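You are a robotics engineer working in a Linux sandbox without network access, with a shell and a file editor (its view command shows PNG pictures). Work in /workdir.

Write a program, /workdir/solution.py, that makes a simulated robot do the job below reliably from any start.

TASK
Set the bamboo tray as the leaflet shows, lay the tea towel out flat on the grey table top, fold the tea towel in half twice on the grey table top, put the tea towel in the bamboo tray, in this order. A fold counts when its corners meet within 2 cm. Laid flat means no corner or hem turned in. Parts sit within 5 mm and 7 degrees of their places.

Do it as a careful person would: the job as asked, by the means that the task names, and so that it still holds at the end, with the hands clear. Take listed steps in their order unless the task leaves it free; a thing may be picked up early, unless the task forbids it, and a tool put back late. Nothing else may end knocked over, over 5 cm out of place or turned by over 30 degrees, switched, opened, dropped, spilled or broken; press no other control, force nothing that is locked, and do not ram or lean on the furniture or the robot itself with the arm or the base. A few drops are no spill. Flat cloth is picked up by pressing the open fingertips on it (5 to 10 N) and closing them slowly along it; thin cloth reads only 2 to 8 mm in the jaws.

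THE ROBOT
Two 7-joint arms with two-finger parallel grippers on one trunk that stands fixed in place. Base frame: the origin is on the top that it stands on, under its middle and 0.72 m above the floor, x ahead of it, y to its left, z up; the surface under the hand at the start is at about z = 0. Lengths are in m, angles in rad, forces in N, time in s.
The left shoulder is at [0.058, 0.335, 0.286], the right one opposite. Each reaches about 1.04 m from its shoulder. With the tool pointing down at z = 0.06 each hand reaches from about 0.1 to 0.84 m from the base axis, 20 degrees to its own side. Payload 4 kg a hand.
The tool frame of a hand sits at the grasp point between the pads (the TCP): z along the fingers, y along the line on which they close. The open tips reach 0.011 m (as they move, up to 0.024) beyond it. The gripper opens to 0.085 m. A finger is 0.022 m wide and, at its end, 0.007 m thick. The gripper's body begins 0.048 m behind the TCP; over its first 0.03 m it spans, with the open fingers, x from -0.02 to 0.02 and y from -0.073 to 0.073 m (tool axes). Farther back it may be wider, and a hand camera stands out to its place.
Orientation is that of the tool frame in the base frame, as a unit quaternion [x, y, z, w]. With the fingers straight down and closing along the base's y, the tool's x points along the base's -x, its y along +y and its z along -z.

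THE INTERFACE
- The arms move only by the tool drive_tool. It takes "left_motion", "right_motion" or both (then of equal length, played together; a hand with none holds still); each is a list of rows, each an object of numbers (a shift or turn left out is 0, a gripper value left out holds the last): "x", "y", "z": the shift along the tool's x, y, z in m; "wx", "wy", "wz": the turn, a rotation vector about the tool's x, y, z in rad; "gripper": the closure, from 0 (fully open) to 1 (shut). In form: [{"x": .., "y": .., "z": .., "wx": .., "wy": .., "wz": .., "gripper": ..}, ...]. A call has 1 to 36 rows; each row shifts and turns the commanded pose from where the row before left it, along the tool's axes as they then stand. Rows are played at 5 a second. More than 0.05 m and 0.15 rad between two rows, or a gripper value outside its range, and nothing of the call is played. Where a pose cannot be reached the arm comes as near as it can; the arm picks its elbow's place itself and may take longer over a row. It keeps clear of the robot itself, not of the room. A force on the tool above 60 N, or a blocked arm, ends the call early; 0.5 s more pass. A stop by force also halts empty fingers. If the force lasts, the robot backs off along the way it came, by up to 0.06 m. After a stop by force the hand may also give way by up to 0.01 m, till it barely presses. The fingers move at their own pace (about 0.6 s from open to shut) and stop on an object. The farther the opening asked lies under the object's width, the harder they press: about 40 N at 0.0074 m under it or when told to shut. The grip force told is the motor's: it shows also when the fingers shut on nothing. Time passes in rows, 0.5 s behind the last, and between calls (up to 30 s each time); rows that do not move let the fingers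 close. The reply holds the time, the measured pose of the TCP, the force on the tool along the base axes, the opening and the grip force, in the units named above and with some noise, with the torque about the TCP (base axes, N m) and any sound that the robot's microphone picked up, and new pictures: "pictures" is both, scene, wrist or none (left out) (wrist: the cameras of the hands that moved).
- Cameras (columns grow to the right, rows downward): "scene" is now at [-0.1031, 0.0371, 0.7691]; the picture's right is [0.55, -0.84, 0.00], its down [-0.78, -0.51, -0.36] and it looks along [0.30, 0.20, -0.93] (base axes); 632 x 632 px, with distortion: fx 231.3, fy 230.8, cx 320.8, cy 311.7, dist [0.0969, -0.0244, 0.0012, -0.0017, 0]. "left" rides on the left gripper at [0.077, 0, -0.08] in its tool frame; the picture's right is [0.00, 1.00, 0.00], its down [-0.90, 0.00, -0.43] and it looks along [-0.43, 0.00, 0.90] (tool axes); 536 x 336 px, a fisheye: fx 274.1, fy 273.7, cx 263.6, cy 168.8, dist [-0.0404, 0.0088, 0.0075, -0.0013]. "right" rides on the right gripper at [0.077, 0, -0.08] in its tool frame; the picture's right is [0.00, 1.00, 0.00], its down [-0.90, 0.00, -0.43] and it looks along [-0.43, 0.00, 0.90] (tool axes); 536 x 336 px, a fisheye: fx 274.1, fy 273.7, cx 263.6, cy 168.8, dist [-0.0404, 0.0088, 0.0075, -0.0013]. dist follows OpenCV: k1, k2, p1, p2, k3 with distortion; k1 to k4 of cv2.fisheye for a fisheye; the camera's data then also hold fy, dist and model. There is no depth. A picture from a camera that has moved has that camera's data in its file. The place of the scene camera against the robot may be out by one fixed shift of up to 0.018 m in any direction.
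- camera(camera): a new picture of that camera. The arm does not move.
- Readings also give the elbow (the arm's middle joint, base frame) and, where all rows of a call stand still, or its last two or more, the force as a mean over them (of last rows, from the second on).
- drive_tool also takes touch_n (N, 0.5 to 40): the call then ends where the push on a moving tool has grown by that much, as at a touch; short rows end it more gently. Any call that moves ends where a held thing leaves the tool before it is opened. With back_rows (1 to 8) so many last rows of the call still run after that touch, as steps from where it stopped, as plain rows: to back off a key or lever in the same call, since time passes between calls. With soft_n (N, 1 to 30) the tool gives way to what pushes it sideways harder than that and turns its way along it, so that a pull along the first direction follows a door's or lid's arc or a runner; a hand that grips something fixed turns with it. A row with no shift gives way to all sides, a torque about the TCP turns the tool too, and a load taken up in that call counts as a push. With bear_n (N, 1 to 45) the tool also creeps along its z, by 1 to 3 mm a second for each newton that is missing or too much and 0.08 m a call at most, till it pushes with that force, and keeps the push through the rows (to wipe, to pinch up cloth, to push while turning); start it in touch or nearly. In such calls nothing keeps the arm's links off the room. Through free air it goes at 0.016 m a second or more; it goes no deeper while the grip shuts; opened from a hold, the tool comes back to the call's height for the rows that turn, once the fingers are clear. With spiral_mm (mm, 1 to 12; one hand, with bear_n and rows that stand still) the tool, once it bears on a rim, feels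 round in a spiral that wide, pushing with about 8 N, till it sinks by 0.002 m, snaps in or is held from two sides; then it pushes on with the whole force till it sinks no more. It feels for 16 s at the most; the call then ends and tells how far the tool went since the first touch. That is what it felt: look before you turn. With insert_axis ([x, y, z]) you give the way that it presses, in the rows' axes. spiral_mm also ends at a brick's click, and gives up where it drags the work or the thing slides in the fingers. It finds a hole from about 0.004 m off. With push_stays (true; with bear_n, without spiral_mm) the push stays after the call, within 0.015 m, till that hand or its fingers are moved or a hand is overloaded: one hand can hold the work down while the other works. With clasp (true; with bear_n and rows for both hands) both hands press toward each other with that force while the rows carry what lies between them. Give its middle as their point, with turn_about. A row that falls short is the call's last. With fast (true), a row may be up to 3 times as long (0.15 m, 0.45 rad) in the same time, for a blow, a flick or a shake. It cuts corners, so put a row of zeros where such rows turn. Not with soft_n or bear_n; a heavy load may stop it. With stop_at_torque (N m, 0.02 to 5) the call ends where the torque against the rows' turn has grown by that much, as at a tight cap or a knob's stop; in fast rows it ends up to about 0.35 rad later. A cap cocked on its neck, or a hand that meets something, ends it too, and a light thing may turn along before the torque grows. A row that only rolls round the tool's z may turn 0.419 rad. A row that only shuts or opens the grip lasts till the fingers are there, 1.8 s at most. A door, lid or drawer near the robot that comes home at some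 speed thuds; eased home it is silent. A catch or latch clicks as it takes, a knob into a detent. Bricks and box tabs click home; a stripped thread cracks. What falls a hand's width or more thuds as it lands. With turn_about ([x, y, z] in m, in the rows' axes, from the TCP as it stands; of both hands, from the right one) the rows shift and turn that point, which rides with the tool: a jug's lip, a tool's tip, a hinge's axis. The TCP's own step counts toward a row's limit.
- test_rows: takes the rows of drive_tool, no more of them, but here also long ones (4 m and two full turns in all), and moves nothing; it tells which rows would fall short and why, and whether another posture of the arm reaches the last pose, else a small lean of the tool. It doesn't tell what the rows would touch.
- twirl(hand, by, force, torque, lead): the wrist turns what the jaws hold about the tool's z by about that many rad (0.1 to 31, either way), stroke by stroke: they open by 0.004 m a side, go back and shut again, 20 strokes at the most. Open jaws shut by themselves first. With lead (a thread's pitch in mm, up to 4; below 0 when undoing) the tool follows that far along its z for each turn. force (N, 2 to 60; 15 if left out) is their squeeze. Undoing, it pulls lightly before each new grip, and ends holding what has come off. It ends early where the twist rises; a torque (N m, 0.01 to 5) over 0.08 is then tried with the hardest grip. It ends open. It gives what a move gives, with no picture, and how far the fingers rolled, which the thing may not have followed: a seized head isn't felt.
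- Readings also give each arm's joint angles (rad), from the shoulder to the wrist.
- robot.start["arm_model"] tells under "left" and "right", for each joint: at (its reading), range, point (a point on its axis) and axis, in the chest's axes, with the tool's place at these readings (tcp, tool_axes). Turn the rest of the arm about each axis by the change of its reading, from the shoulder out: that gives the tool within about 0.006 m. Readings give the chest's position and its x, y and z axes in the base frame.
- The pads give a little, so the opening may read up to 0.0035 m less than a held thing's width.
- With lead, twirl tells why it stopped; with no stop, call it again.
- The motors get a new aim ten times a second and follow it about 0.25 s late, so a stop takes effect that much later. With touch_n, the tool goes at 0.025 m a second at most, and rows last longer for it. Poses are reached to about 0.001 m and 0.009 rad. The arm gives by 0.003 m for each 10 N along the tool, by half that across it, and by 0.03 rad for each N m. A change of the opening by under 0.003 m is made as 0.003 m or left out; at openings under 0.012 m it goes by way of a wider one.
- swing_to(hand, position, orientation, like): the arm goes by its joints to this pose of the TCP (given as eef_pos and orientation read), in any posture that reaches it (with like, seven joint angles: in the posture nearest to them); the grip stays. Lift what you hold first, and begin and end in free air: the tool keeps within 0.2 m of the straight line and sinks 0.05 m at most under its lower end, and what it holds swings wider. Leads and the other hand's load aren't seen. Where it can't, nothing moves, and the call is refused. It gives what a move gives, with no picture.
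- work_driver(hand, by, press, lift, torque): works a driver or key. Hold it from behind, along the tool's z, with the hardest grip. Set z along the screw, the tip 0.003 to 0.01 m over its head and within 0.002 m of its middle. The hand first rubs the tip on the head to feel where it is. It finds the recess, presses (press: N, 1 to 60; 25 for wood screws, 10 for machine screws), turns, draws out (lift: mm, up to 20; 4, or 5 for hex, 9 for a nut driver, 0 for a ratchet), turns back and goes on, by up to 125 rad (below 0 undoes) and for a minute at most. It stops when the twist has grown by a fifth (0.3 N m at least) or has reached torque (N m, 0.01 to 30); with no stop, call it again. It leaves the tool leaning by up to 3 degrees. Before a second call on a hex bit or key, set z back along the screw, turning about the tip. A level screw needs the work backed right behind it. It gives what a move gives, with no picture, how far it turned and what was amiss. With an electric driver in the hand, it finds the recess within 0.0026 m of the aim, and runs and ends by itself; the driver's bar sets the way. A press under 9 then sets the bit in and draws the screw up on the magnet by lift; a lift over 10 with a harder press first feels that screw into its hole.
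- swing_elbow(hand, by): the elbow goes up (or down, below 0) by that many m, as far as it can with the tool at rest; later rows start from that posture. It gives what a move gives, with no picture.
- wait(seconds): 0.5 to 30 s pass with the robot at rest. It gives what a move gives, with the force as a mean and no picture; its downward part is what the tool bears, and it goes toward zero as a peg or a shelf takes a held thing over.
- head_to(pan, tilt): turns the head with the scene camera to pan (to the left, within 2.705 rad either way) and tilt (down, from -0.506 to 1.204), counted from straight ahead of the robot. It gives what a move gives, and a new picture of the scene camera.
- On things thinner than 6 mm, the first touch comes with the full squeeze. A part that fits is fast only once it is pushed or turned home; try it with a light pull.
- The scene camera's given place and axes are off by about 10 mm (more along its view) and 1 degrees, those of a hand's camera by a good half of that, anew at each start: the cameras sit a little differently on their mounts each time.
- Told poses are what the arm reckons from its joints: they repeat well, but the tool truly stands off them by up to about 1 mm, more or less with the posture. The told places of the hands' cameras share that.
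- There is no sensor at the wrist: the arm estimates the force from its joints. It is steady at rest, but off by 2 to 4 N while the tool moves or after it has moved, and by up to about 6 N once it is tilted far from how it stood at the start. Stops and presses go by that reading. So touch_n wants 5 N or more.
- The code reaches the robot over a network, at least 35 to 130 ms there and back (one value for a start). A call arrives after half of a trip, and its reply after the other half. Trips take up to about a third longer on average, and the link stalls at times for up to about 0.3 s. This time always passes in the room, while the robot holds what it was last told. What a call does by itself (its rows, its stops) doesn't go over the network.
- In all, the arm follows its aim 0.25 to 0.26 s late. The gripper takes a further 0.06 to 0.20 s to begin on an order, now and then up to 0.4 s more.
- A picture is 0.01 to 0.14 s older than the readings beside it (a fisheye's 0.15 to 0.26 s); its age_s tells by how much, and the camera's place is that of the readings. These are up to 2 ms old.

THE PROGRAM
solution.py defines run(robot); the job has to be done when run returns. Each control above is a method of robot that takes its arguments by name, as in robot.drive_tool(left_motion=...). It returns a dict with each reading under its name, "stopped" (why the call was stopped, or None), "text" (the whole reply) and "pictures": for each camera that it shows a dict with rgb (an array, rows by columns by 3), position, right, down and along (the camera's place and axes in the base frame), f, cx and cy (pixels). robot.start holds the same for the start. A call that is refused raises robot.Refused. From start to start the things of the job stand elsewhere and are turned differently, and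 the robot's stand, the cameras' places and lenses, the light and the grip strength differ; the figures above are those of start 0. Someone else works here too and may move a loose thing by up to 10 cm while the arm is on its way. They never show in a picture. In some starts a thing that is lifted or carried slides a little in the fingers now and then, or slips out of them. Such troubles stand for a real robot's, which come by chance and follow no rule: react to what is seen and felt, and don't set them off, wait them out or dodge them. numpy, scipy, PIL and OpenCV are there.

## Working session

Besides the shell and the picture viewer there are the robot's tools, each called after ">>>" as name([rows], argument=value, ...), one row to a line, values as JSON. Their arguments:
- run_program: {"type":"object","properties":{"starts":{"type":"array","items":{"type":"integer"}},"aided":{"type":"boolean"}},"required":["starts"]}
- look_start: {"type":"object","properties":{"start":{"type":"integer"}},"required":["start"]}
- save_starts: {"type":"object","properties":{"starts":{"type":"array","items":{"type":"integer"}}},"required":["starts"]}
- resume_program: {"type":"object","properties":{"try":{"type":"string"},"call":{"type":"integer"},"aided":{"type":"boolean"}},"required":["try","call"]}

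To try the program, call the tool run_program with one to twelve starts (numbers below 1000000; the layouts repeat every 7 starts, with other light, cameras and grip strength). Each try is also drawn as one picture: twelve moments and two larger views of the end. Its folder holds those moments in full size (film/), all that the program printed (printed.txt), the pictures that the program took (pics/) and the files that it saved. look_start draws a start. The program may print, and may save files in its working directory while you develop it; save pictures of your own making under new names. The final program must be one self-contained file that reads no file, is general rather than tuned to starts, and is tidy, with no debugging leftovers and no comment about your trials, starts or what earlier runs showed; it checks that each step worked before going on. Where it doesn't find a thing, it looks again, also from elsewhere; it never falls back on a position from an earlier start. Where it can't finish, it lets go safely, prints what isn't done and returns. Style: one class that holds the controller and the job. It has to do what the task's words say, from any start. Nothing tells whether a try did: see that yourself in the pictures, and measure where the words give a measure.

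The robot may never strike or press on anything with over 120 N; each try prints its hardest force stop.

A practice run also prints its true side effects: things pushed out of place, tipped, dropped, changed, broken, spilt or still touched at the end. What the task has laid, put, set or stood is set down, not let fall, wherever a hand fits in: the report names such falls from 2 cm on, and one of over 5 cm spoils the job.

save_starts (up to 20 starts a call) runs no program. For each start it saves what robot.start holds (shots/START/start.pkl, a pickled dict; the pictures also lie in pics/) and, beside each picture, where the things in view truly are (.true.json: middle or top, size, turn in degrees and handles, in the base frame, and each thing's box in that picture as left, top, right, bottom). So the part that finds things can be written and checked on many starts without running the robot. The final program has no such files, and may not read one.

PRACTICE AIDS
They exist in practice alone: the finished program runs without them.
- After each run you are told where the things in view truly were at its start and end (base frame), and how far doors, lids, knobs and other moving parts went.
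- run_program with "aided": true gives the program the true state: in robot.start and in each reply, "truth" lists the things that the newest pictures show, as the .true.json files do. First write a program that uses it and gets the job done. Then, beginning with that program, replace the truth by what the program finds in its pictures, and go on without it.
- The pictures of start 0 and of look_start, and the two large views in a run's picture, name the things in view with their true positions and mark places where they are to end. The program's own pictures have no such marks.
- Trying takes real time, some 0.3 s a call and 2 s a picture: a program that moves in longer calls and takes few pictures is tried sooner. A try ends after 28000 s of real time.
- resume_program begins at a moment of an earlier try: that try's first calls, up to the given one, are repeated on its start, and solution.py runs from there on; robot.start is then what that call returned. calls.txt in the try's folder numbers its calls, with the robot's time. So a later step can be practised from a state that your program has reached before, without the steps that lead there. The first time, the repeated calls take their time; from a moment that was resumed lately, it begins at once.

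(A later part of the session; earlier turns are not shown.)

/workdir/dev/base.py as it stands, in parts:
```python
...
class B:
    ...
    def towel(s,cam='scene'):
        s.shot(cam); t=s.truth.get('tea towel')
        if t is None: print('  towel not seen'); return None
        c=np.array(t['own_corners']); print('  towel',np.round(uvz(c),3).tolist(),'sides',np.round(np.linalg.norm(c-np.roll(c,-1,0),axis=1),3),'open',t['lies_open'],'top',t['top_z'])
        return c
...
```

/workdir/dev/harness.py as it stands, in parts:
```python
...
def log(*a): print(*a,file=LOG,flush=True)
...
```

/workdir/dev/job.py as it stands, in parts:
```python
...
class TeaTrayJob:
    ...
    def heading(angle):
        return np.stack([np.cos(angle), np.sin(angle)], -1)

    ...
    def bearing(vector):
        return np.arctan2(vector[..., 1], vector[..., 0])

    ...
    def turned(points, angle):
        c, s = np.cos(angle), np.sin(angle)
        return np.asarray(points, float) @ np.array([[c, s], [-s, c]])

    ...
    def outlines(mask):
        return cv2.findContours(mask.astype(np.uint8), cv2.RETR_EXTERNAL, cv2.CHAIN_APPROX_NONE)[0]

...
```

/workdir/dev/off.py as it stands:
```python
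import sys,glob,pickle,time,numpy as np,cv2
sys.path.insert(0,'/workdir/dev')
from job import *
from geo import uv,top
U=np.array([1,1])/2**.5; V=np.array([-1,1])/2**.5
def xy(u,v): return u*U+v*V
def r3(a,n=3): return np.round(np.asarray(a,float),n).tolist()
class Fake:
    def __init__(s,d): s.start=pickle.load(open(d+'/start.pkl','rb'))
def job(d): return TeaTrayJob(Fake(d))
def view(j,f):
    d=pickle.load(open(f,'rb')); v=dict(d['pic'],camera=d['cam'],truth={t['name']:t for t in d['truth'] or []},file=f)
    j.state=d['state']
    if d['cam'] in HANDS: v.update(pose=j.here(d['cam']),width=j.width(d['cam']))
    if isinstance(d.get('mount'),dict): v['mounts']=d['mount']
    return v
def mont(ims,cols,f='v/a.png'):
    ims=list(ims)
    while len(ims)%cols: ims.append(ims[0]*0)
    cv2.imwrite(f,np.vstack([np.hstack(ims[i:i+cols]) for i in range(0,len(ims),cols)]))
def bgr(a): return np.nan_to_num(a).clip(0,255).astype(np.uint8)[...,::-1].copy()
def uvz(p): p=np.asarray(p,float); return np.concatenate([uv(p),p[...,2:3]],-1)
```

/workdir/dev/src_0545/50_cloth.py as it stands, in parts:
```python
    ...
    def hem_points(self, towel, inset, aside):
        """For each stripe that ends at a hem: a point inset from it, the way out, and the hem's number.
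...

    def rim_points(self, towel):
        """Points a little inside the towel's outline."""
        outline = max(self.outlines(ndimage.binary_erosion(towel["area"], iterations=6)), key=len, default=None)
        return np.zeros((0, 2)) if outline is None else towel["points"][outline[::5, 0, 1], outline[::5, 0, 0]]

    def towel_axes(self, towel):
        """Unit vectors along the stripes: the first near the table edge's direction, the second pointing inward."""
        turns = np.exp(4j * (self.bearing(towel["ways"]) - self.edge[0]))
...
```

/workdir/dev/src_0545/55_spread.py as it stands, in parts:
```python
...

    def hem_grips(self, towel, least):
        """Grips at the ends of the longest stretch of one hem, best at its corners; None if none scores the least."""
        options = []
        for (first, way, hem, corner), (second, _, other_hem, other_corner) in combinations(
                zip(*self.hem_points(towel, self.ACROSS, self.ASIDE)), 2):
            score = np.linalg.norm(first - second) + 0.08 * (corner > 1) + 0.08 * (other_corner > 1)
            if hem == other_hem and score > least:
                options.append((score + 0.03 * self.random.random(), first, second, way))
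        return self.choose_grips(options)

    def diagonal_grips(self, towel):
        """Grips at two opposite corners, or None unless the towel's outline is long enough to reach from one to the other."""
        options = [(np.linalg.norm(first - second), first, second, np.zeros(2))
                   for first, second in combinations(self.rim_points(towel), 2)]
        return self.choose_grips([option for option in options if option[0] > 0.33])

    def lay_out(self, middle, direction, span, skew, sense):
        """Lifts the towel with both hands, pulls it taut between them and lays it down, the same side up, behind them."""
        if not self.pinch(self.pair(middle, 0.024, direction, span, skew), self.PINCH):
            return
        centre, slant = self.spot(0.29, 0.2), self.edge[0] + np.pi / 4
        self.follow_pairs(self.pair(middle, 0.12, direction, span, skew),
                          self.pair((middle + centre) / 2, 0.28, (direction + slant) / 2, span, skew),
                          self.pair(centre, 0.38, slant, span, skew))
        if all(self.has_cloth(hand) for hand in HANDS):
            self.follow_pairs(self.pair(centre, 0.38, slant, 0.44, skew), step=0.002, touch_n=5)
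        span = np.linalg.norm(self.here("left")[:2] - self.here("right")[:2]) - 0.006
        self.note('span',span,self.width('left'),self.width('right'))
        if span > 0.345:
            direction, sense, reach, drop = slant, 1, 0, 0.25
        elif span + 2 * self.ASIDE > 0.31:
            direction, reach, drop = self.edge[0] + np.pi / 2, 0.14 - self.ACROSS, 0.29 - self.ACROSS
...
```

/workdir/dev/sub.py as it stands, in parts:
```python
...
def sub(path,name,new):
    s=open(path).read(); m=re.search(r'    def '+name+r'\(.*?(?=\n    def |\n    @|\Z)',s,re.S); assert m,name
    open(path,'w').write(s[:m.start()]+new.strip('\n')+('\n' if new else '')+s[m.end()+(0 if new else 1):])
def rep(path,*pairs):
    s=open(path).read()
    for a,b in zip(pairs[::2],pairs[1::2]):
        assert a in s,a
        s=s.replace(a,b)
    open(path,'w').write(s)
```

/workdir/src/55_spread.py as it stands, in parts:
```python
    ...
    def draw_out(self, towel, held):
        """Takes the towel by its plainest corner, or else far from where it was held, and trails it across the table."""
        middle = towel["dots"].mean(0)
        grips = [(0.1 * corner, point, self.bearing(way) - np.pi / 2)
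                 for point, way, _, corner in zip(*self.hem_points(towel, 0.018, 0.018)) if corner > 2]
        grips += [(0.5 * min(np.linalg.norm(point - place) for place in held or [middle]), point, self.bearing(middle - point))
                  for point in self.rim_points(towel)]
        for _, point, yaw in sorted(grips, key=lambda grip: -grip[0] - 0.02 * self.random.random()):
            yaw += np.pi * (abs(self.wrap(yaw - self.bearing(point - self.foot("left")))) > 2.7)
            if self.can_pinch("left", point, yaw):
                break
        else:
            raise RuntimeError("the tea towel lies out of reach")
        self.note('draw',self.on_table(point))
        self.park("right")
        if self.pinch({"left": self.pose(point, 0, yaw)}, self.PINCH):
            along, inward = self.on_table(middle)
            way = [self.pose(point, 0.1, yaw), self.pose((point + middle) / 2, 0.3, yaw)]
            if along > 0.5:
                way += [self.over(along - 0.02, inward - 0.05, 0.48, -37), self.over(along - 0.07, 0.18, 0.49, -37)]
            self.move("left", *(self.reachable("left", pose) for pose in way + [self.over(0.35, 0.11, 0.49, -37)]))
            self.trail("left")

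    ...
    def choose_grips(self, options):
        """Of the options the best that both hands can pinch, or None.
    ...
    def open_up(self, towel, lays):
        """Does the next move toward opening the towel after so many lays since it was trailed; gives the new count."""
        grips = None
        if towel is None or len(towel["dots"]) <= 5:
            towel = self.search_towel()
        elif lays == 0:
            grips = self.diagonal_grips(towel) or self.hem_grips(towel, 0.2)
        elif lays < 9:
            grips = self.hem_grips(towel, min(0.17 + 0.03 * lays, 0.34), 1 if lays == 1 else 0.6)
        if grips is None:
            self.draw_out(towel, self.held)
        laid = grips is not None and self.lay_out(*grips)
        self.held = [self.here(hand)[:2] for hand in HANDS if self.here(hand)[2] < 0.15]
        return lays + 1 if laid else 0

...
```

```bash
cd /workdir; cat src/20_camera* src/25_table* src/40_board*; cat dev/t12.py dev/t11.py dev/x.sh dev/ts.py dev/ov.py; ls; ls runs 2>/dev/null | tail -3
```

```text
    # ------------------------------------------------------------------ cameras

    def look(self, camera):
        """A picture taken once the arms have settled."""
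        self.state = self.robot.wait(seconds=0.5)
        view = dict(self.robot.camera(camera=camera)["pictures"][camera], camera=camera)
        if camera in HANDS:
            view.update(pose=self.here(camera), width=self.width(camera))
        return view

    def viewpoint(self, hand, target, distance, yaw):
        """A pose within reach from which the hand's camera has the target in the middle of its free view."""
        away = self.heading(self.bearing(target[:2] - self.foot(hand)))
        if np.linalg.norm(target[:2] - self.foot(hand)) < 0.35:
            away = -away
        for tip in np.arange(0, 1.1, 0.06):
            pose = self.pose(target, 0, yaw, tip * away)
            pose[:3] = target - self.tool_axes(pose) @ [0.05 - 0.25 * distance, 0, distance]
            if self.posture(hand, pose) is not None:
                break
        return pose

    def look_at(self, hand, target, distance, yaw):
        self.move(hand, self.viewpoint(hand, target, distance, yaw))
        return self.look(hand)

    def camera_frame(self, view, mount=None):
        mount = self.mounts[view["camera"]] if mount is None else mount
        axes = np.column_stack([view["right"], view["down"], view["along"]])
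        return view["position"] + axes @ mount[:3], axes @ cv2.Rodrigues(mount[3:])[0]

    def project(self, view, points):
        position, axes = self.camera_frame(view)
        x, y, z = np.moveaxis((points - position) @ axes, -1, 0)
        k = view["dist"]
        if view["model"] == "fisheye":
            radius = np.hypot(x, y) + 1e-9
            angle = np.arctan2(radius, z)
            scale = angle * np.polyval([k[3], k[2], k[1], k[0], 1], angle ** 2) / radius
            a, b, outside = x * scale, y * scale, angle > 1.08
        else:
            x, y = x / np.maximum(z, 0.01), y / np.maximum(z, 0.01)
            square = x * x + y * y
            scale = np.polyval([k[4], k[1], k[0], 1], square)
            a = x * scale + 2 * k[2] * x * y + k[3] * (square + 2 * x * x)
            b = y * scale + 2 * k[3] * x * y + k[2] * (square + 2 * y * y)
            outside = square > 3.5
        pixels = np.stack([view["f"] * a + view["cx"], view["fy"] * b + view["cy"]], -1)
        return np.where(outside[..., None], -99.0, pixels)

    def unhidden(self, view):
        """The picture as floats, blank (NaN) where the camera's own fingers stand in it."""
        picture = view["rgb"].astype(np.float32)
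        if view["camera"] in HANDS:
            gap, tip = view["width"] / 2, self.tip_reach(view["width"])
            links = [(0.0125, gap - 0.001, gap + 0.009, tip + 0.001), (0.0125, gap - 0.001, gap + 0.016, tip - 0.038),
                     (0.021, 0.7 * gap - 0.008, 0.6 * gap + 0.042, -0.042), (0.021, 0, 0.07, -0.056)]
            hidden = np.zeros(picture.shape[:2], np.uint8)
            for side in (-1, 1):
                for pair in zip(links, links[1:]):
                    box = np.array([[x, side * y, z] for half, *ys, z in pair for x in (-half, half) for y in ys])
                    pixels = self.project(view, view["pose"][:3] + box @ self.tool_axes(view["pose"]).T)
                    cv2.fillConvexPoly(hidden, cv2.convexHull(pixels[pixels[:, 0] > -99].astype(np.int32)), 1)
            picture[hidden > 0] = np.nan
        return picture

    def sample(self, view, points):
        """The colours that the picture shows at a two-dimensional array of points; NaN where it shows none."""
        pixels = self.project(view, points).astype(np.float32)
        return cv2.remap(self.unhidden(view), pixels, None, cv2.INTER_LINEAR, borderValue=(np.nan,) * 3)

    @staticmethod
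    def grid(centre, half, pitch):
        """Points round the centre, with x growing along the columns and y along the rows."""
        steps = np.arange(-round(half / pitch), round(half / pitch) + 1) * pitch
        return np.stack(np.meshgrid(steps, steps), -1) + centre[:2]

    @staticmethod
    def brightness(colours):
        return colours.mean(-1) / (np.nansum(colours) / (np.isfinite(colours).sum() + 1) + 1)

    @staticmethod
    def warmth(colours):
        return (colours[..., 0] - colours[..., 2]) / (colours.sum(-1) + 20)

    def edge_points(self, view, shade, points, normals, reach):
        """Where the shade rises most steeply along each normal, and whether that is a clear edge."""
        steps = np.linspace(-reach, reach, 41)
        normals = self.lifted(normals, 0)
        profiles = shade(self.sample(view, points[:, None] + steps[:, None] * normals[:, None]))
        slopes = ndimage.gaussian_filter1d(profiles, max(1, 0.016 / reach), axis=1, order=1, mode="nearest")
        seen = np.isfinite(slopes).all(1)
        slopes = np.nan_to_num(slopes)
        best = slopes[:, 1:-1].argmax(1) + 1
        before, peak, after = (slopes[np.arange(len(points)), best + k] for k in (-1, 0, 1))
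        shifts = steps[best] + np.clip((before - after) / (2 * (before - 2 * peak + after) - 1e-9), -1, 1) * reach / 20
        return points + shifts[:, None] * normals, seen & (peak > 0.001) & (peak > before) & (peak > after)

    @staticmethod
    def outlines(mask):
        return cv2.findContours(mask.astype(np.uint8), cv2.RETR_EXTERNAL, cv2.CHAIN_APPROX_NONE)[0]

    def best_rectangle(self, mask, points, size):
        """Middle and turn (x, y, yaw) of the patch in the mask that is a rectangle of these half sides, or None."""
        best, least = None, 0.022
        for outline in self.outlines(ndimage.binary_opening(mask, iterations=2)):
            corners = points[outline[:, 0, 1], outline[:, 0, 0]].astype(np.float32)
            middle, sides, turn = cv2.minAreaRect(corners)
            for halves, quarter in ((sides, 0), (sides[::-1], 90)):
                error = np.abs(np.divide(halves, 2) - size).max()
                if error < least and cv2.contourArea(corners) > 0.55 * sides[0] * sides[1]:
                    best, least = np.r_[middle, np.radians(turn + quarter)], error
        return best

    # ------------------------------------------------------------------ the table

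    def spot(self, along, inward):
        """The point so far along the table's free edge, counted from the robot, and so far in from that edge."""
        return self.turned(np.stack([along, np.add(inward, self.edge[1])], -1), self.edge[0])

    def on_table(self, points):
        """The inverse of spot."""
        return self.turned(np.asarray(points)[..., :2], -self.edge[0]) - [0, self.edge[1]]

    def over(self, along, inward, z, yaw=0.0, lean=0.0, toward=0.0):
        """A pose given on the table, with its angles in degrees from the free edge's direction."""
        yaw, toward = self.edge[0] + np.radians([yaw, toward])
        return self.pose(self.spot(along, inward), z, yaw, np.radians(lean) * self.heading(toward))

    def spot_edge(self, view):
        """Finds the table's free edge roughly: the longest straight step to the dark floor, on the robot's right."""
        points = self.grid(np.array([0.45, 0.0]), 0.6, 0.005)
        shade = self.brightness(self.sample(view, self.lifted(points, 0)))
        slopes = np.nan_to_num(np.stack([ndimage.gaussian_filter(shade, 1, order=o) for o in ((0, 1), (1, 0))], -1))
        lines = []
        for angle in np.radians(np.arange(0, 90, 0.5)):
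            inward = self.heading(angle + np.pi / 2)
            votes, bounds = np.histogram(points @ inward, 50, (-0.7, -0.2), weights=np.tanh(10 * slopes @ inward))
            lines.append((votes.max(), angle, bounds[votes.argmax()] + 0.005))
        self.edge = np.array(max(lines)[1:])
        return max(lines)[0] > 100

    def fit_edge(self, views):
        """Measures the free edge closely; False if it doesn't show as a straight line."""
        along = np.arange(0.1, 0.7, 0.01)
        normals = np.tile(self.heading(self.edge[0] + np.pi / 2), (len(along), 1))
        for reach in (0.06, 0.008):
            points = self.lifted(self.spot(along, 0 * along), 0)
            edges = [self.edge_points(view, self.brightness, points, normals, reach) for view in views]
            found = np.vstack([places[clear, :2] for places, clear in edges])
            if len(found) < 20:
                return False
            fit = least_squares(lambda edge: found @ self.heading(edge[0] + np.pi / 2) - edge[1], self.edge,
                                loss="cauchy", f_scale=reach / 8)
            self.edge = fit.x
        return np.median(np.abs(fit.fun)) < 0.002

    def table_colour(self, view):
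        """The colour that the grey table top has in this picture."""
        along, inward = np.meshgrid(np.arange(-0.1, 0.95, 0.01), np.arange(0.01, 0.46, 0.01))
        colours = self.sample(view, self.lifted(self.spot(along, inward), 0)).reshape(-1, 3)
        colours = colours[np.isfinite(colours).all(1)]
        warmth = self.warmth(colours)
        return np.median(colours[warmth <= np.percentile(warmth, 25) + 0.01], axis=0)

    # ------------------------------------------------------------------ the parts board

    def slide(self, start, way, force):
        """Sets the right hand's open fingertips on something flat and takes it along through the way's poses."""
        self.move("right", self.raised(start, 0.1), self.raised(start, 0.04), opening=0.085)
        self.move("right", start, step=0.004, touch_n=5)
        self.drive({"right": [{}, {}]}, bear_n=force)
        z = self.here("right")[2]
        self.move("right", *(self.pose(pose, z, pose[3]) for pose in way), step=0.02, bear_n=force)
        self.rise("right", 0.07)

    def find_board(self, expected):
        """The middle and turn of the empty board, which is darker and browner than the table."""
        for distance, turn in ((0.25, -1.4), (0.33, -0.6), (0.33, 0.6)):
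            target = self.spot(max(self.on_table(expected)[0], 0.12), 0.14)
            view = self.look_at("right", self.lifted(target, 0), distance, self.edge[0] + turn)
            points = self.grid(target, 0.36, 0.002)
            colours = self.sample(view, self.lifted(points, self.FLOOR))
            warmth = self.warmth(colours) - self.warmth(self.table_colour(view))
            board = self.best_rectangle((warmth > 0.045) & (warmth < 0.16), points, self.BOARD)
            if board is not None:
                return np.r_[board[:2], self.edge[0] + self.wrap(2 * (board[2] - self.edge[0])) / 2]
        raise RuntimeError("the parts board was not found")

    def move_board(self, goal):
        """Slides the board to the goal (x, y, yaw), by its end that is farther from the robot."""
        for _ in range(4):
            start, end = (self.pose(place[:2] + 0.07 * self.heading(place[2]), 0, place[2]) for place in (self.board, goal))
            self.slide(start, [end], 12)
            self.board = self.find_board(goal)
            self.note('board',self.board,goal)
            if np.linalg.norm(self.board[:2] - goal[:2]) < 0.02 and abs(self.board[2] - goal[2]) < 0.2:
                return
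        raise RuntimeError("the parts board could not be slid")
import sys; sys.path.insert(0,'/workdir/dev')
from tv import *
ims=[]
for f in sys.argv[3:]:
    j=job(os.path.dirname(f)); j.note=lambda *a:None; v=load(j,f); j.board=np.r_[j.spot(-0.01,0.125),j.edge[0]]; j.placed=list(j.PARTS)
    def extra(im,px,tm):
        g=tm and j.hem_grips(tm,0.2,1 if f in sys.argv[3:12] else 0.6); cv2.putText(im,f[-24:-10],(2,12),0,0.45,(0,0,0),1)
        if g:
            m,d=g[0],j.heading(g[1])*g[2]/2
            cv2.circle(im,px(m+d),7,(255,0,255),2); cv2.circle(im,px(m-d),7,(0,255,255),2); cv2.line(im,px(m),px(m+0.04*g[4]*j.heading(g[1]+np.pi/2)),(0,0,0),2)
    ims.append(draw(j,v,H=0.245,m=(0.3,-0.14),res=float(sys.argv[2]),extra=extra)[0])
mont(ims,int(sys.argv[1]))
import sys; sys.path.insert(0,'/workdir/dev')
from fake import *
import time
r,j,S=dry('051_start30',202); j.note=lambda *a:print(*[x if isinstance(x,str) else np.round(x,3) for x in a]); f=r._r
def look(camera):
    v=dict(f.d['pic'],camera=f.d['cam']); st=j.state; j.state=f.d['state']; v.update(pose=j.here(f.d['cam']),width=j.width(f.d['cam'])); j.state=st; return v
j.look=look
t0=time.time(); j.draw_out(j.search_towel(),[]); print('t',time.time()-t0)
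for R,ns in (('051_start30',(215,244,288)),('051_start33',(295,))):
  for n in ns:
    f.R=R; f.load(n); t0=time.time(); j.park('left','right'); print(R,n,j.open_up(j.see_towel(),0),round(time.time()-t0,1))
f.R='051_start33'; f.load(311); t=j.see_towel(); print(j.lies_ready(t)); j.iron_corners(t); print('ironed'); j.see_towel(); j.fold_lengthwise(t,j.margins(t))
for span in (0.19,0.236,0.27,0.316,0.4):
  for s in (1,-1):
    f.load(311); j.see_towel(); print(span,s); drive=j.follow_pairs
    j.follow_pairs=lambda *p,**k: None if 'touch_n' in k else drive(*p,**k)
    j.lay_out(j.spot(0.28,0.2),j.edge[0]+0.8,span,0.45*(span<0.225),s); j.follow_pairs=drive
#!/bin/bash
cd /workdir; for d in runs/$1*_start*; do echo "== ${d: -8}"; grep -E "NOTE (X|REP|grips|span|draw|felt)|REFUSED" $d/log.txt | sed -E 's/NOTE (X |REP )?//; s/grips ([0-9.]{4})[^ ]* \[.*\] [-0-9.]+ ([0-9.]{4}).*/g\1:\2/; s/span ([0-9.]{4}).*/s\1/; s/draw.*/draw/; s/shut [0-9]+ //' | tr '\n' ';' | tr -d ',' | sed -E 's/;(open|iron|FOLD|IRON|STOW)/\n  \1/g'; echo; done
# ts.py cols run...: overview pictures of the towel with detections and chosen grips
import sys; sys.path.insert(0,'/workdir/dev')
from tv import *
cols=int(sys.argv[1]); res=float(os.environ.get('RES',0.0016)); ims=[]
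for R in sys.argv[2:]:
    R='/workdir/runs/'+R; j=job(R); j.note=lambda *a:None; row=[]
    lines=open(R+'/log.txt').read().split('\n')
    for f in sorted(glob.glob(R+'/p0*right.pkl')):
        v=load(j,f); t=v['truth'].get('tea towel'); n=int(f.split('/')[-1][1:5])
        if not t or abs(v['pose'][2]-0.36)>0.01 or abs(uv(v['pose'])[0]-0.35)>0.02: continue
        k=[i for i,l in enumerate(lines) if l.startswith(f'{n} camera')][0]
        g=[l for l in lines[k+1:k+4] if l.startswith('NOTE grips')]
        def extra(im,px,tm):
            if g:
                a=eval('['+g[0].split(' ',2)[2].replace(', ',',').replace(' ',',')+']'); m=j.spot(*a[1]); d=j.heading(np.radians(a[2])+j.edge[0])*a[3]/2
                cv2.circle(im,px(m+d),7,(255,0,255),2); cv2.circle(im,px(m-d),7,(0,255,255),2)
            cv2.putText(im,f"{R[-7:]} {n} {t['lies_open']} z{t['top_z']}",(2,12),0,0.45,(0,0,0),1)
        row.append(draw(j,v,H=0.245,m=(0.3,-0.14),res=res,extra=extra)[0])
    if len(sys.argv)>3:
        row=row[int(os.environ.get('FROM',0)):][:cols]; row+= [np.zeros((int(round(0.245/res))*2+1,)*2+(3,),np.uint8)]*(cols-len(row))
    ims+=row
mont(ims,cols)
# ov.py cols files...: overview pictures with detections
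import sys; sys.path.insert(0,'/workdir/dev')
from tv import *
ims=[]
for f in sys.argv[2:]:
    j=job(os.path.dirname(f)); j.note=lambda *a:None; v=load(j,f)
    def extra(im,px,tm): cv2.putText(im,f[-24:-10],(2,12),0,0.45,(0,0,0),1)
    ims.append(draw(j,v,H=0.245,m=(0.3,-0.14),res=float(os.environ.get('RES',0.0014)),extra=extra)[0])
mont(ims,int(sys.argv[1]))
__pycache__
dev
mk.sh
mkr.sh
pics
runs
shots
solution.py
src
start0
v
054_start59
054_start60
054_start61
```

```bash
cd /workdir; cat dev/tv.py dev/fake.py dev/sub.py; dev/x.sh 054 | head -60
```

```text
import sys,os; sys.path.insert(0,'/workdir/dev')
from off import *
def draw(j,v,H=0.23,m=None,res=0.001,extra=None):
    t=v['truth'].get('tea towel'); c=None if t is None else np.array(t['own_corners'])
    if m is None: m=uv(c).mean(0)
    g=j.grid(np.array(m),H,res)[::-1]
    im=bgr(j.sample(v,j.lifted(g[...,:1]*U+g[...,1:]*V,0.003)))
    im=(im*(170/max(60,j.table_colour(v).mean()))).clip(0,255).astype(np.uint8)
    px=lambda p:(int(round((uv(p)[0]-m[0]+H)/res)),int(round((m[1]+H-uv(p)[1])/res)))
    tm=j.towel_map(v,xy(*m),H+0.06)
    if tm is not None:
        for o in j.outlines(tm['area']):
            pts=tm['points'][o[:,0,1],o[:,0,0]]; cv2.polylines(im,[np.array([px(p) for p in pts])],True,(0,200,200),1)
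        for d,w,l,h in zip(tm['dots'],tm['ways'],tm['lengths'],tm['hems']>=0):
            cv2.circle(im,px(d),5 if h.sum()>1 else 1,(255,0,0) if h.sum()>1 else (0,0,0),-1)
            for k in range(4):
                if h[k]: cv2.line(im,px(d),px(d+w[k]*l[k]),(255,0,0),2)
    if c is not None:
        for k,p in enumerate(c): cv2.circle(im,px(p),2,(0,160,0),-1); cv2.putText(im,str(k),px(p),0,0.5,(0,160,0),2)
    if extra: extra(im,px,tm)
    return im,tm
def load(j,f):
    v=view(j,f); j.mounts=v.get('mounts') or {c:np.zeros(6) for c in j.mounts}
    d=pickle.load(open(f,'rb')); j.edge=d.get('edge') if d.get('edge') is not None else np.array([np.pi/4,-0.3575])
    if d.get('tray') is not None: j.tray=d['tray']
    return v
if __name__=='__main__':
    j=job('runs/032_start4'); ims=[]
    for f in sys.argv[2:]:
        t0=time.time(); im,tm=draw(j,load(j,f),H=0.21,res=0.0011); ims.append(im); print(f,None if tm is None else (len(tm['dots']),tm['hems'].sum()),round(time.time()-t0,2))
    mont(ims,int(sys.argv[1]))
# a robot that only follows its rows, for dry runs: from fake import *; r,j,S=dry('050_start27',311)
import pickle,glob,numpy as np,os,runpy
from scipy.spatial.transform import Rotation as Ro
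class Fake:
    class Refused(Exception): pass
    def __init__(s,R,n):
        s.R=R; s.load(n); s.start=dict(s.d['state'],arm_model=pickle.load(open(f'/workdir/runs/{R}/start.pkl','rb'))['arm_model'],truth=s.d['truth']); s.st=dict(s.start); s.j=None; s.out=[]
    def load(s,n): s.d=pickle.load(open(glob.glob(f'/workdir/runs/{s.R}/p{n:04d}_*.pkl')[0],'rb'))
    def rep(s): s.st=dict(s.st,stopped=None,text='',pictures={},time_s=s.st['time_s']+1); return s.st
    def wait(s,**k): return s.rep()
    def camera(s,camera): return dict(s.rep(),pictures={camera:s.d['pic']},truth=s.d['truth'])
    def swing_to(s,hand,position,orientation,like): s.st[hand+'_eef_pos']=position; s.st[hand+'_orientation']=orientation; s.st[hand+'_joint angles']=like; return s.rep()
    def drive_tool(s,**k):
        for h in('left','right'):
            if h+'_motion' not in k: continue
            p=np.array(s.st[h+'_eef_pos'],float); q=Ro.from_quat(s.st[h+'_orientation']); assert 1<=len(k[h+'_motion'])<=36
            for w in k[h+'_motion']:
                d=[w.get(a,0) for a in 'xyz']; t=[w.get('w'+a,0) for a in 'xyz']; assert np.linalg.norm(d)<=0.05 and np.linalg.norm(t)<=0.15 and np.isfinite(d+t).all()
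                p=p+q.apply(d); q=q*Ro.from_rotvec(t)
                if 'gripper' in w: s.st[h+'_width']=max(0.003,0.085*(1-w['gripper']))
            s.st[h+'_eef_pos']=p.tolist(); s.st[h+'_orientation']=q.as_quat().tolist(); s.j.state=s.st; P=s.j.here(h); J=s.j.posture(h,P)
            if J is None: print('UNREACHABLE',h,np.round(np.r_[s.j.on_table(P),P[2:]],3))
            else: s.st[h+'_joint angles']=J.tolist()
        return s.rep()
def dry(R,n):
    os.makedirs('/tmp/dry',exist_ok=True); os.chdir('/tmp/dry'); S=runpy.run_path('/workdir/solution.py'); f=Fake(R,n); r=S['Spy'](f); j=r.job=f.j=S['TeaTrayJob'](r)
    S['restore'](j,f.d); return r,j,S
import re
def sub(path,name,new):
    s=open(path).read(); m=re.search(r'    def '+name+r'\(.*?(?=\n    def |\n    @|\Z)',s,re.S); assert m,name
    open(path,'w').write(s[:m.start()]+new.strip('\n')+('\n' if new else '')+s[m.end()+(0 if new else 1):])
def rep(path,*pairs):
    s=open(path).read()
    for a,b in zip(pairs[::2],pairs[1::2]):
        assert a in s,a
        s=s.replace(a,b)
    open(path,'w').write(s)
== _start50
draw;0.57;g0.37:0.37;s0.41;0.57;g0.29:0.19;s0.18;0.78;g0.40:0.23;s0.23;0.79;g0.31:0.26;s0.31;0.74;g0.39:0.23;s0.24
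  open 315 0*-1/-5/z3 1*2/1/z1 2:3/-1/z1 3:27/-16/z27
  iron lost 0.012 335;g0.46:0.31;s0.32;0.89;
== _start51
draw;0.55;g0.38:0.38;s0.42;0.57;g0.26:0.26;s0.26;0.77;g0.31:0.28;s0.31;0.96;g0.34:0.31
  open 277 0*-4/-4/z7 1:-1/-1/z1 2:1/-0/z1 3*8/1/z4
  iron 0.012 297 0:-2/-2/z8 1:-1/-1/z1 2:1/-0/z4 3*3/-1/z2 seen 19;FLAT 297  z [8 1 4 2] 1.0 0.012
  FOLD1 311 01:11/-8|15 23:-6/-52|52 z [9 3 1 2] 0.5 0.031
  FOLD2 342 01:13/-8|16 23:-6/-52|52 z [5 2 1 2] 0.5 0.031
  IRON2 350 01:13/-8|16 23:-3/-55|55 z [6 2 1 2] 0.51 0.029;felt 0.003
  STOWED 376 01:-12/8|14 23:12/45|50 z [4 2 -18 1] 0.52 0.029;
== _start52
draw;0.64;g0.39:0.39;s0.42;0.59;g0.28:0.19;s0.18;0.64;g0.40:0.26;s0.28;0.81;g0.41:0.27;s0.28;0.96;g0.48:0.31;s0.32
  open 316 0*-1/-3/z7 1:41/-11/z1 2:0/-0/z3 3*23/-0/z20
  iron 0.012 336 0*-3/-1/z6 1:43/-9/z1 2:-1/1/z1 3*6/-1/z16 seen 16;g0.45:0.31;s0.32
  open 352 0*-1/5/z10 1:24/5/z24 2:1/2/z8 3*6/5/z1
  iron 0.012 372 0*-2/4/z6 1:9/2/z17 2:2/2/z8 3*7/7/z1 seen 29;FLAT 372  z [6 17 8 1] 0.99 0.017
  FOLD1 386 01:36/-49|61 23:-3/20|20 z [1 1 1 1] 0.51 0.02;felt -0.0011
  FOLD2 420 01:37/-46|59 02:2/4|18 03:6/-11|24 12:-35/49|63 13:-32/35|51 23:4/-15|15 z [1 1 19 21] 0.27 0.031
  IRON2 428 01:39/-47|61 02:-1/5|9 03:-6/-1|12 12:-40/52|66 13:-45/47|66 23:-6/-6|9 z [1 1 8 11] 0.27 0.03;felt 0.0008
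  STOWED 457 02:-3/-3|10 03:3/-8|15 23:6/-6|9 z [7 7 16 19] 0.29 0.041;
== _start53
draw;0.47;g0.38:0.38;s0.43;0.59;g0.30:0.23;s0.23
  open 250 0*4/-8/z16 1*6/6/z15 2:1/-2/z1 3:3/2/z1
  iron 0.012 270 0*2/-3/z12 1*5/6/z14 2:-1/-1/z1 3:3/1/z1 seen 3;FLAT 270  z [12 14 1 1] 0.99 0.014
  FOLD1 285 01:8/-35|39 23:-42/8|43 z [15 1 1 3] 0.51 0.018;felt 0.0002
  FOLD2 310 01:11/-34|36 02:8/-0|21 03:-4/1|4 12:-3/34|39 13:-15/35|38 23:-12/1|21 z [1 1 20 3] 0.28 0.026
  IRON2 318 01:11/-33|35 02:2/1|7 03:-4/0|5 12:-8/34|36 13:-15/33|36 23:-6/-1|8 z [1 1 8 3] 0.28 0.026;felt 0.0012
  STOWED 347 02:1/-4|6 03:1/-8|8 23:0/-4|5 z [7 9 12 9] 0.29 0.048;
== _start54
draw;0.46;g0.38:0.38;s0.43;0.51;g0.27:0.20;s0.19;0.57;g0.28:0.19;s0.19;0.63;draw;0.37;draw;0.35;g0.18:0.28;s0.29;0.79;g0.47:0.31;s0.32
  open 326 0*23/-26/z39 1:1/-1/z1 2:3/1/z7 3*5/6/z16
  iron lost 0.0 346;
== _start55
draw;0.51;g0.38:0.38;s0.43;0.58;g0.27:0.27;s0.27;0.85;g0.39:0.24;s0.24
  open 268 0*-1/-2/z1 1*11/-7/z15 2:4/-2/z4 3:4/-3/z1
  iron lost 0.0 288;g0.46:0.32;s0.32
  open 304 0*4/10/z14 1:4/7/z1 2:3/-4/z8 3*17/-11/z20
  iron lost 0.012 324;g0.39:0.31;s0.31
  open 340 0:-5/-3/z1 1*19/-1/z14 2*14/-6/z18 3:14/6/z3
  iron lost 0.0 360;
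== _start56
draw;0.51;g0.39:0.39;s0.43;0.58;g0.29:0.19;s0.19;0.77;g0.40:0.24;s0.24
  open 282 0:2/-1/z1 1:6/-1/z1 2*9/9/z17 3*8/-4/z14
  iron 0.012 302 0:-1/-0/z4 1:3/-3/z1 2*4/2/z13 3*5/-2/z12 seen 6;FLAT 302  z [4 1 13 12] 0.99 0.013
  FOLD1 317 01:10/23|25 23:-16/-1|29 z [4 6 1 25] 0.51 0.025;felt 0.0003
  FOLD2 342 01:3/-23|23 02:10/10|19 03:-4/-2|5 12:7/33|34 13:-6/21|22 23:-13/-12|21 z [14 10 1 12] 0.28 0.028
  IRON2 350 01:2/-22|22 02:11/9|17 03:-4/-2|5 12:8/31|33 13:-6/20|21 23:-14/-11|20 z [11 9 1 9] 0.28 0.026;felt 0.0009
  STOWED 379 01:23/-4|24 02:-11/8|17 03:-2/-5|6 12:-35/12|38 13:-25/-1|25 23:9/-13|18 z [17 15 7 15] 0.29 0.032;
== _start57
draw;0.53;g0.38:0.38;s0.43;0.55;g0.29:0.19;s0.19;0.56;g0.28:0.25;s0.27;0.75;g0.30:0.24;s0.24
  open 281 0:-3/-2/z3 1:12/0/z16 2*7/0/z13 3*6/7/z14
  iron 0.0 301 0:-3/0/z1 1:8/0/z13 2*7/-1/z12 3*7/7/z14 seen 6;FLAT 301  z [1 13 12 14] 0.99 0.015
  FOLD1 315 01:-11/16|24 23:16/-6|19 z [1 15 10 1] 0.54 0.021;felt -0.0012
  FOLD2 340 01:-3/7|14 02:-14/-7|19 03:4/-13|18 12:-11/-14|18 13:7/-20|21 23:18/-6|19 z [13 1 3 1] 0.28 0.035
  IRON2 348 01:-7/1|12 02:-18/-13|24 03:0/-18|21 12:-11/-15|18 13:7/-20|21 23:18/-5|18 z [11 1 2 1] 0.28 0.035;felt 0.005
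  STOWED 374 01:-2/4|17 02:9/12|17 03:-10/23|28 12:11/8|16 13:-8/19|21 23:-19/11|22 z [0 -16 -8 -13] 0.28 0.03;
== _start58
draw;0.54;g0.38:0.38;s0.43;0.57;g0.29:0.21;s0.20;0.8;g0.39:0.23;s0.23
```

```bash
cd /workdir; RES=0.0026 python3 dev/ts.py 7 054_start50 054_start51 054_start52 054_start53 054_start54 054_start55
```

```text
(no output)
```

View /workdir/v/a.png

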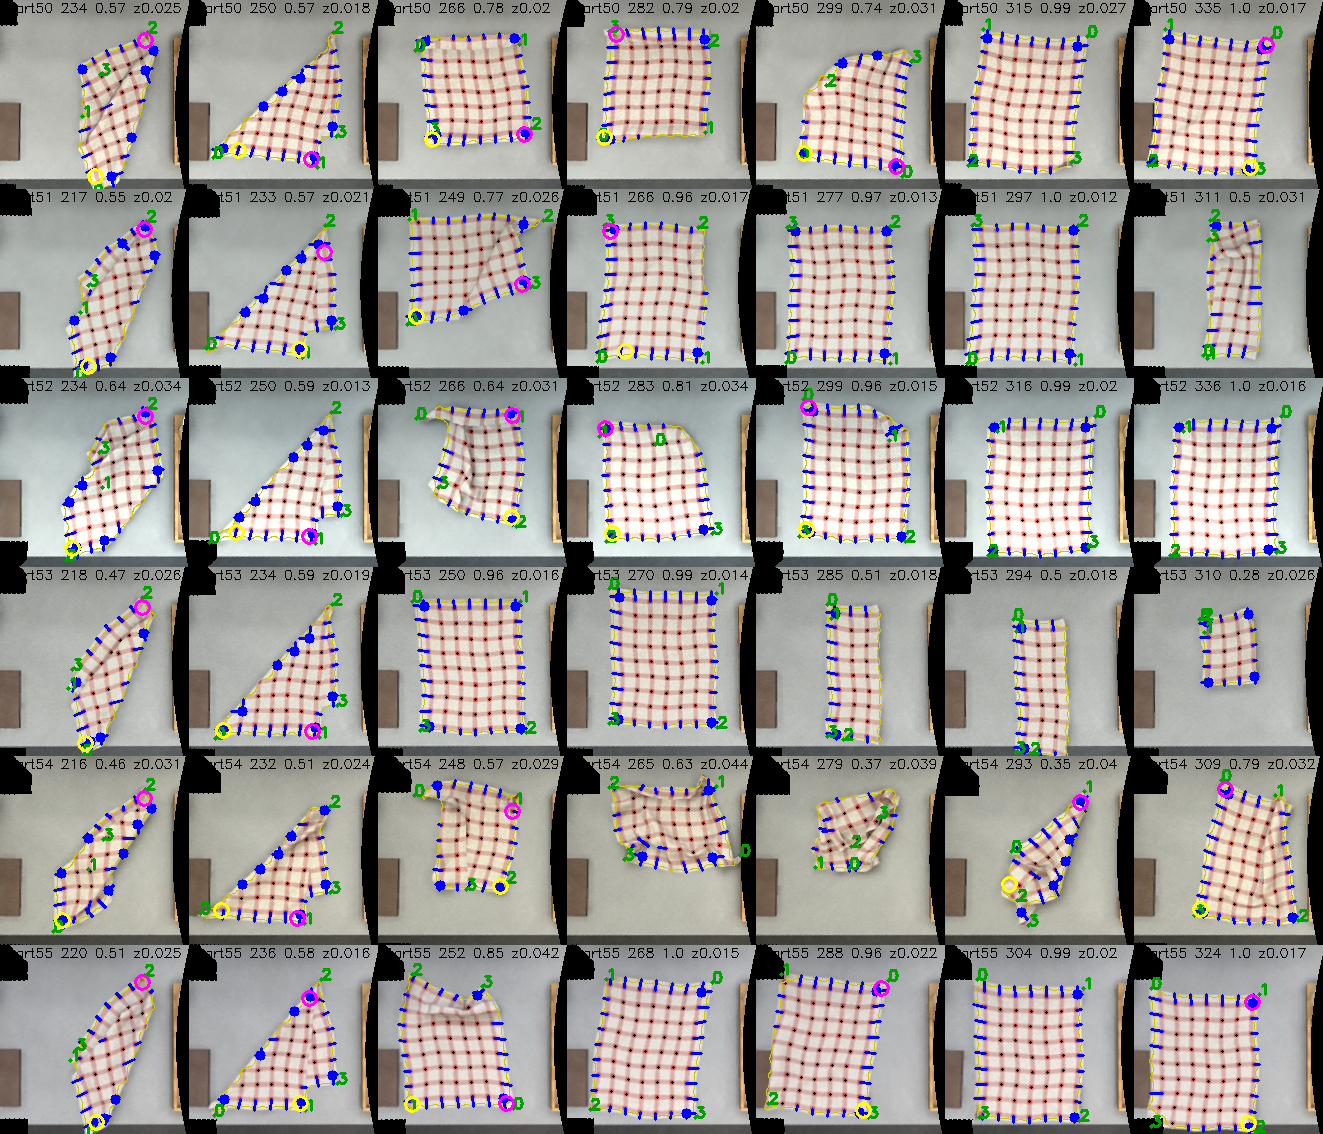

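```bash
cd /workdir; cat > /tmp/e.py <<'EOF'
import sys; sys.path.insert(0,'dev')
from sub import *
sub('src/50_cloth.py','rim_points','''
    def rim_points(self, towel):
        """Points a little inside the towel's outline."""
        outline = max(self.outlines(towel["area"]), key=len)
        points = towel["points"][outline[::5, 0, 1], outline[::5, 0, 0]]
        return points + 0.014 * self.heading(self.bearing(points.mean(0) - points))
''')
sub('src/55_spread.py','hem_grips','''
    def hem_grips(self, towel, least):
        """Grips near the ends of the longest stretch of one hem; None if none scores the least.

        A hem may run on unseen to the end of the outline, but that part counts for less. A plain corner is gripped well
        aside, since a pinch would leave it creased. A hem on the tray's side is liked best.
        """
        (points, ways, hems, corners), rim = self.hem_points(towel, 0.015, 0), self.rim_points(towel)
        options = []
        for hem in np.unique(hems):
            own, way = points[hems == hem], self.heading(self.bearing(ways[hems == hem].sum(0)))
            along, middle = self.turned(way, np.pi / 2), own.mean(0)
            seen = np.sort(own @ along)[[0, -1]]
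            in_line = rim[np.abs((rim - middle) @ way) < 0.03]
            grips = [(point, 0.02, -0.5 * abs((point - middle) @ way)) for point in in_line]
            for point, corner in zip(own, corners[hems == hem]):
                outward = along * np.sign((point - middle) @ along)
                if corner > 1 and np.all((in_line - point) @ outward < 0.01):
                    grips.append((point - self.ASIDE * outward, self.ASIDE, 0.04))
                elif corner < 2:
                    grips.append((point, 0.02, 0))
            for first, second in combinations(grips, 2):
                stretch = np.sort([first[0] @ along, second[0] @ along])
                length = np.ptp(stretch) + first[1] + second[1]
                unseen = max(seen[0] - stretch[0], 0) + max(stretch[1] - seen[1], 0)
                score = length - 0.3 * unseen + first[2] + second[2]
                if score > least and length < 0.39:
                    liking = 0.015 * way @ self.heading(self.edge[0]) + 0.02 * self.random.random()
                    options.append((score + liking, way, first[:2], second[:2]))
        return self.choose_grips(options)
''')
rep('src/55_spread.py','0.34), 1 if lays == 1 else 0.6)','0.34))')
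rep('dev/t12.py','j.hem_grips(tm,0.2,1 if f in sys.argv[3:12] else 0.6)','j.hem_grips(tm,0.2)')
EOF
python3 /tmp/e.py; ./mk.sh dev/c3.py; cat dev/off.py | head -30
python3 - <<'EOF'
import glob,re
for k in (1,2,3):
  out=[]
  for R in sorted(glob.glob('/workdir/runs/054_start*')):
    L=open(R+'/log.txt').read().split('\n'); ns=[l.split()[3] for l in L if l.startswith('NOTE X shut') or l.startswith('NOTE X open')]
    if len(ns)>k: out.append(f'{R}/p{int(ns[k]):04d}_right.pkl')
  open(f'/tmp/l{k}','w').write(' '.join(out))
EOF
python3 dev/t12.py 6 0.0022 $(cat /tmp/l1) $(cat /tmp/l2)
```

```text
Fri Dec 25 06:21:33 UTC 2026
import sys,glob,pickle,time,numpy as np,cv2
sys.path.insert(0,'/workdir/dev')
from job import *
from geo import uv,top
U=np.array([1,1])/2**.5; V=np.array([-1,1])/2**.5
def xy(u,v): return u*U+v*V
def r3(a,n=3): return np.round(np.asarray(a,float),n).tolist()
class Fake:
    def __init__(s,d): s.start=pickle.load(open(d+'/start.pkl','rb'))
def job(d): return TeaTrayJob(Fake(d))
def view(j,f):
    d=pickle.load(open(f,'rb')); v=dict(d['pic'],camera=d['cam'],truth={t['name']:t for t in d['truth'] or []},file=f)
    j.state=d['state']
    if d['cam'] in HANDS: v.update(pose=j.here(d['cam']),width=j.width(d['cam']))
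    if isinstance(d.get('mount'),dict): v['mounts']=d['mount']
    return v
def mont(ims,cols,f='v/a.png'):
    ims=list(ims)
    while len(ims)%cols: ims.append(ims[0]*0)
    cv2.imwrite(f,np.vstack([np.hstack(ims[i:i+cols]) for i in range(0,len(ims),cols)]))
def bgr(a): return np.nan_to_num(a).clip(0,255).astype(np.uint8)[...,::-1].copy()
def uvz(p): p=np.asarray(p,float); return np.concatenate([uv(p),p[...,2:3]],-1)
```

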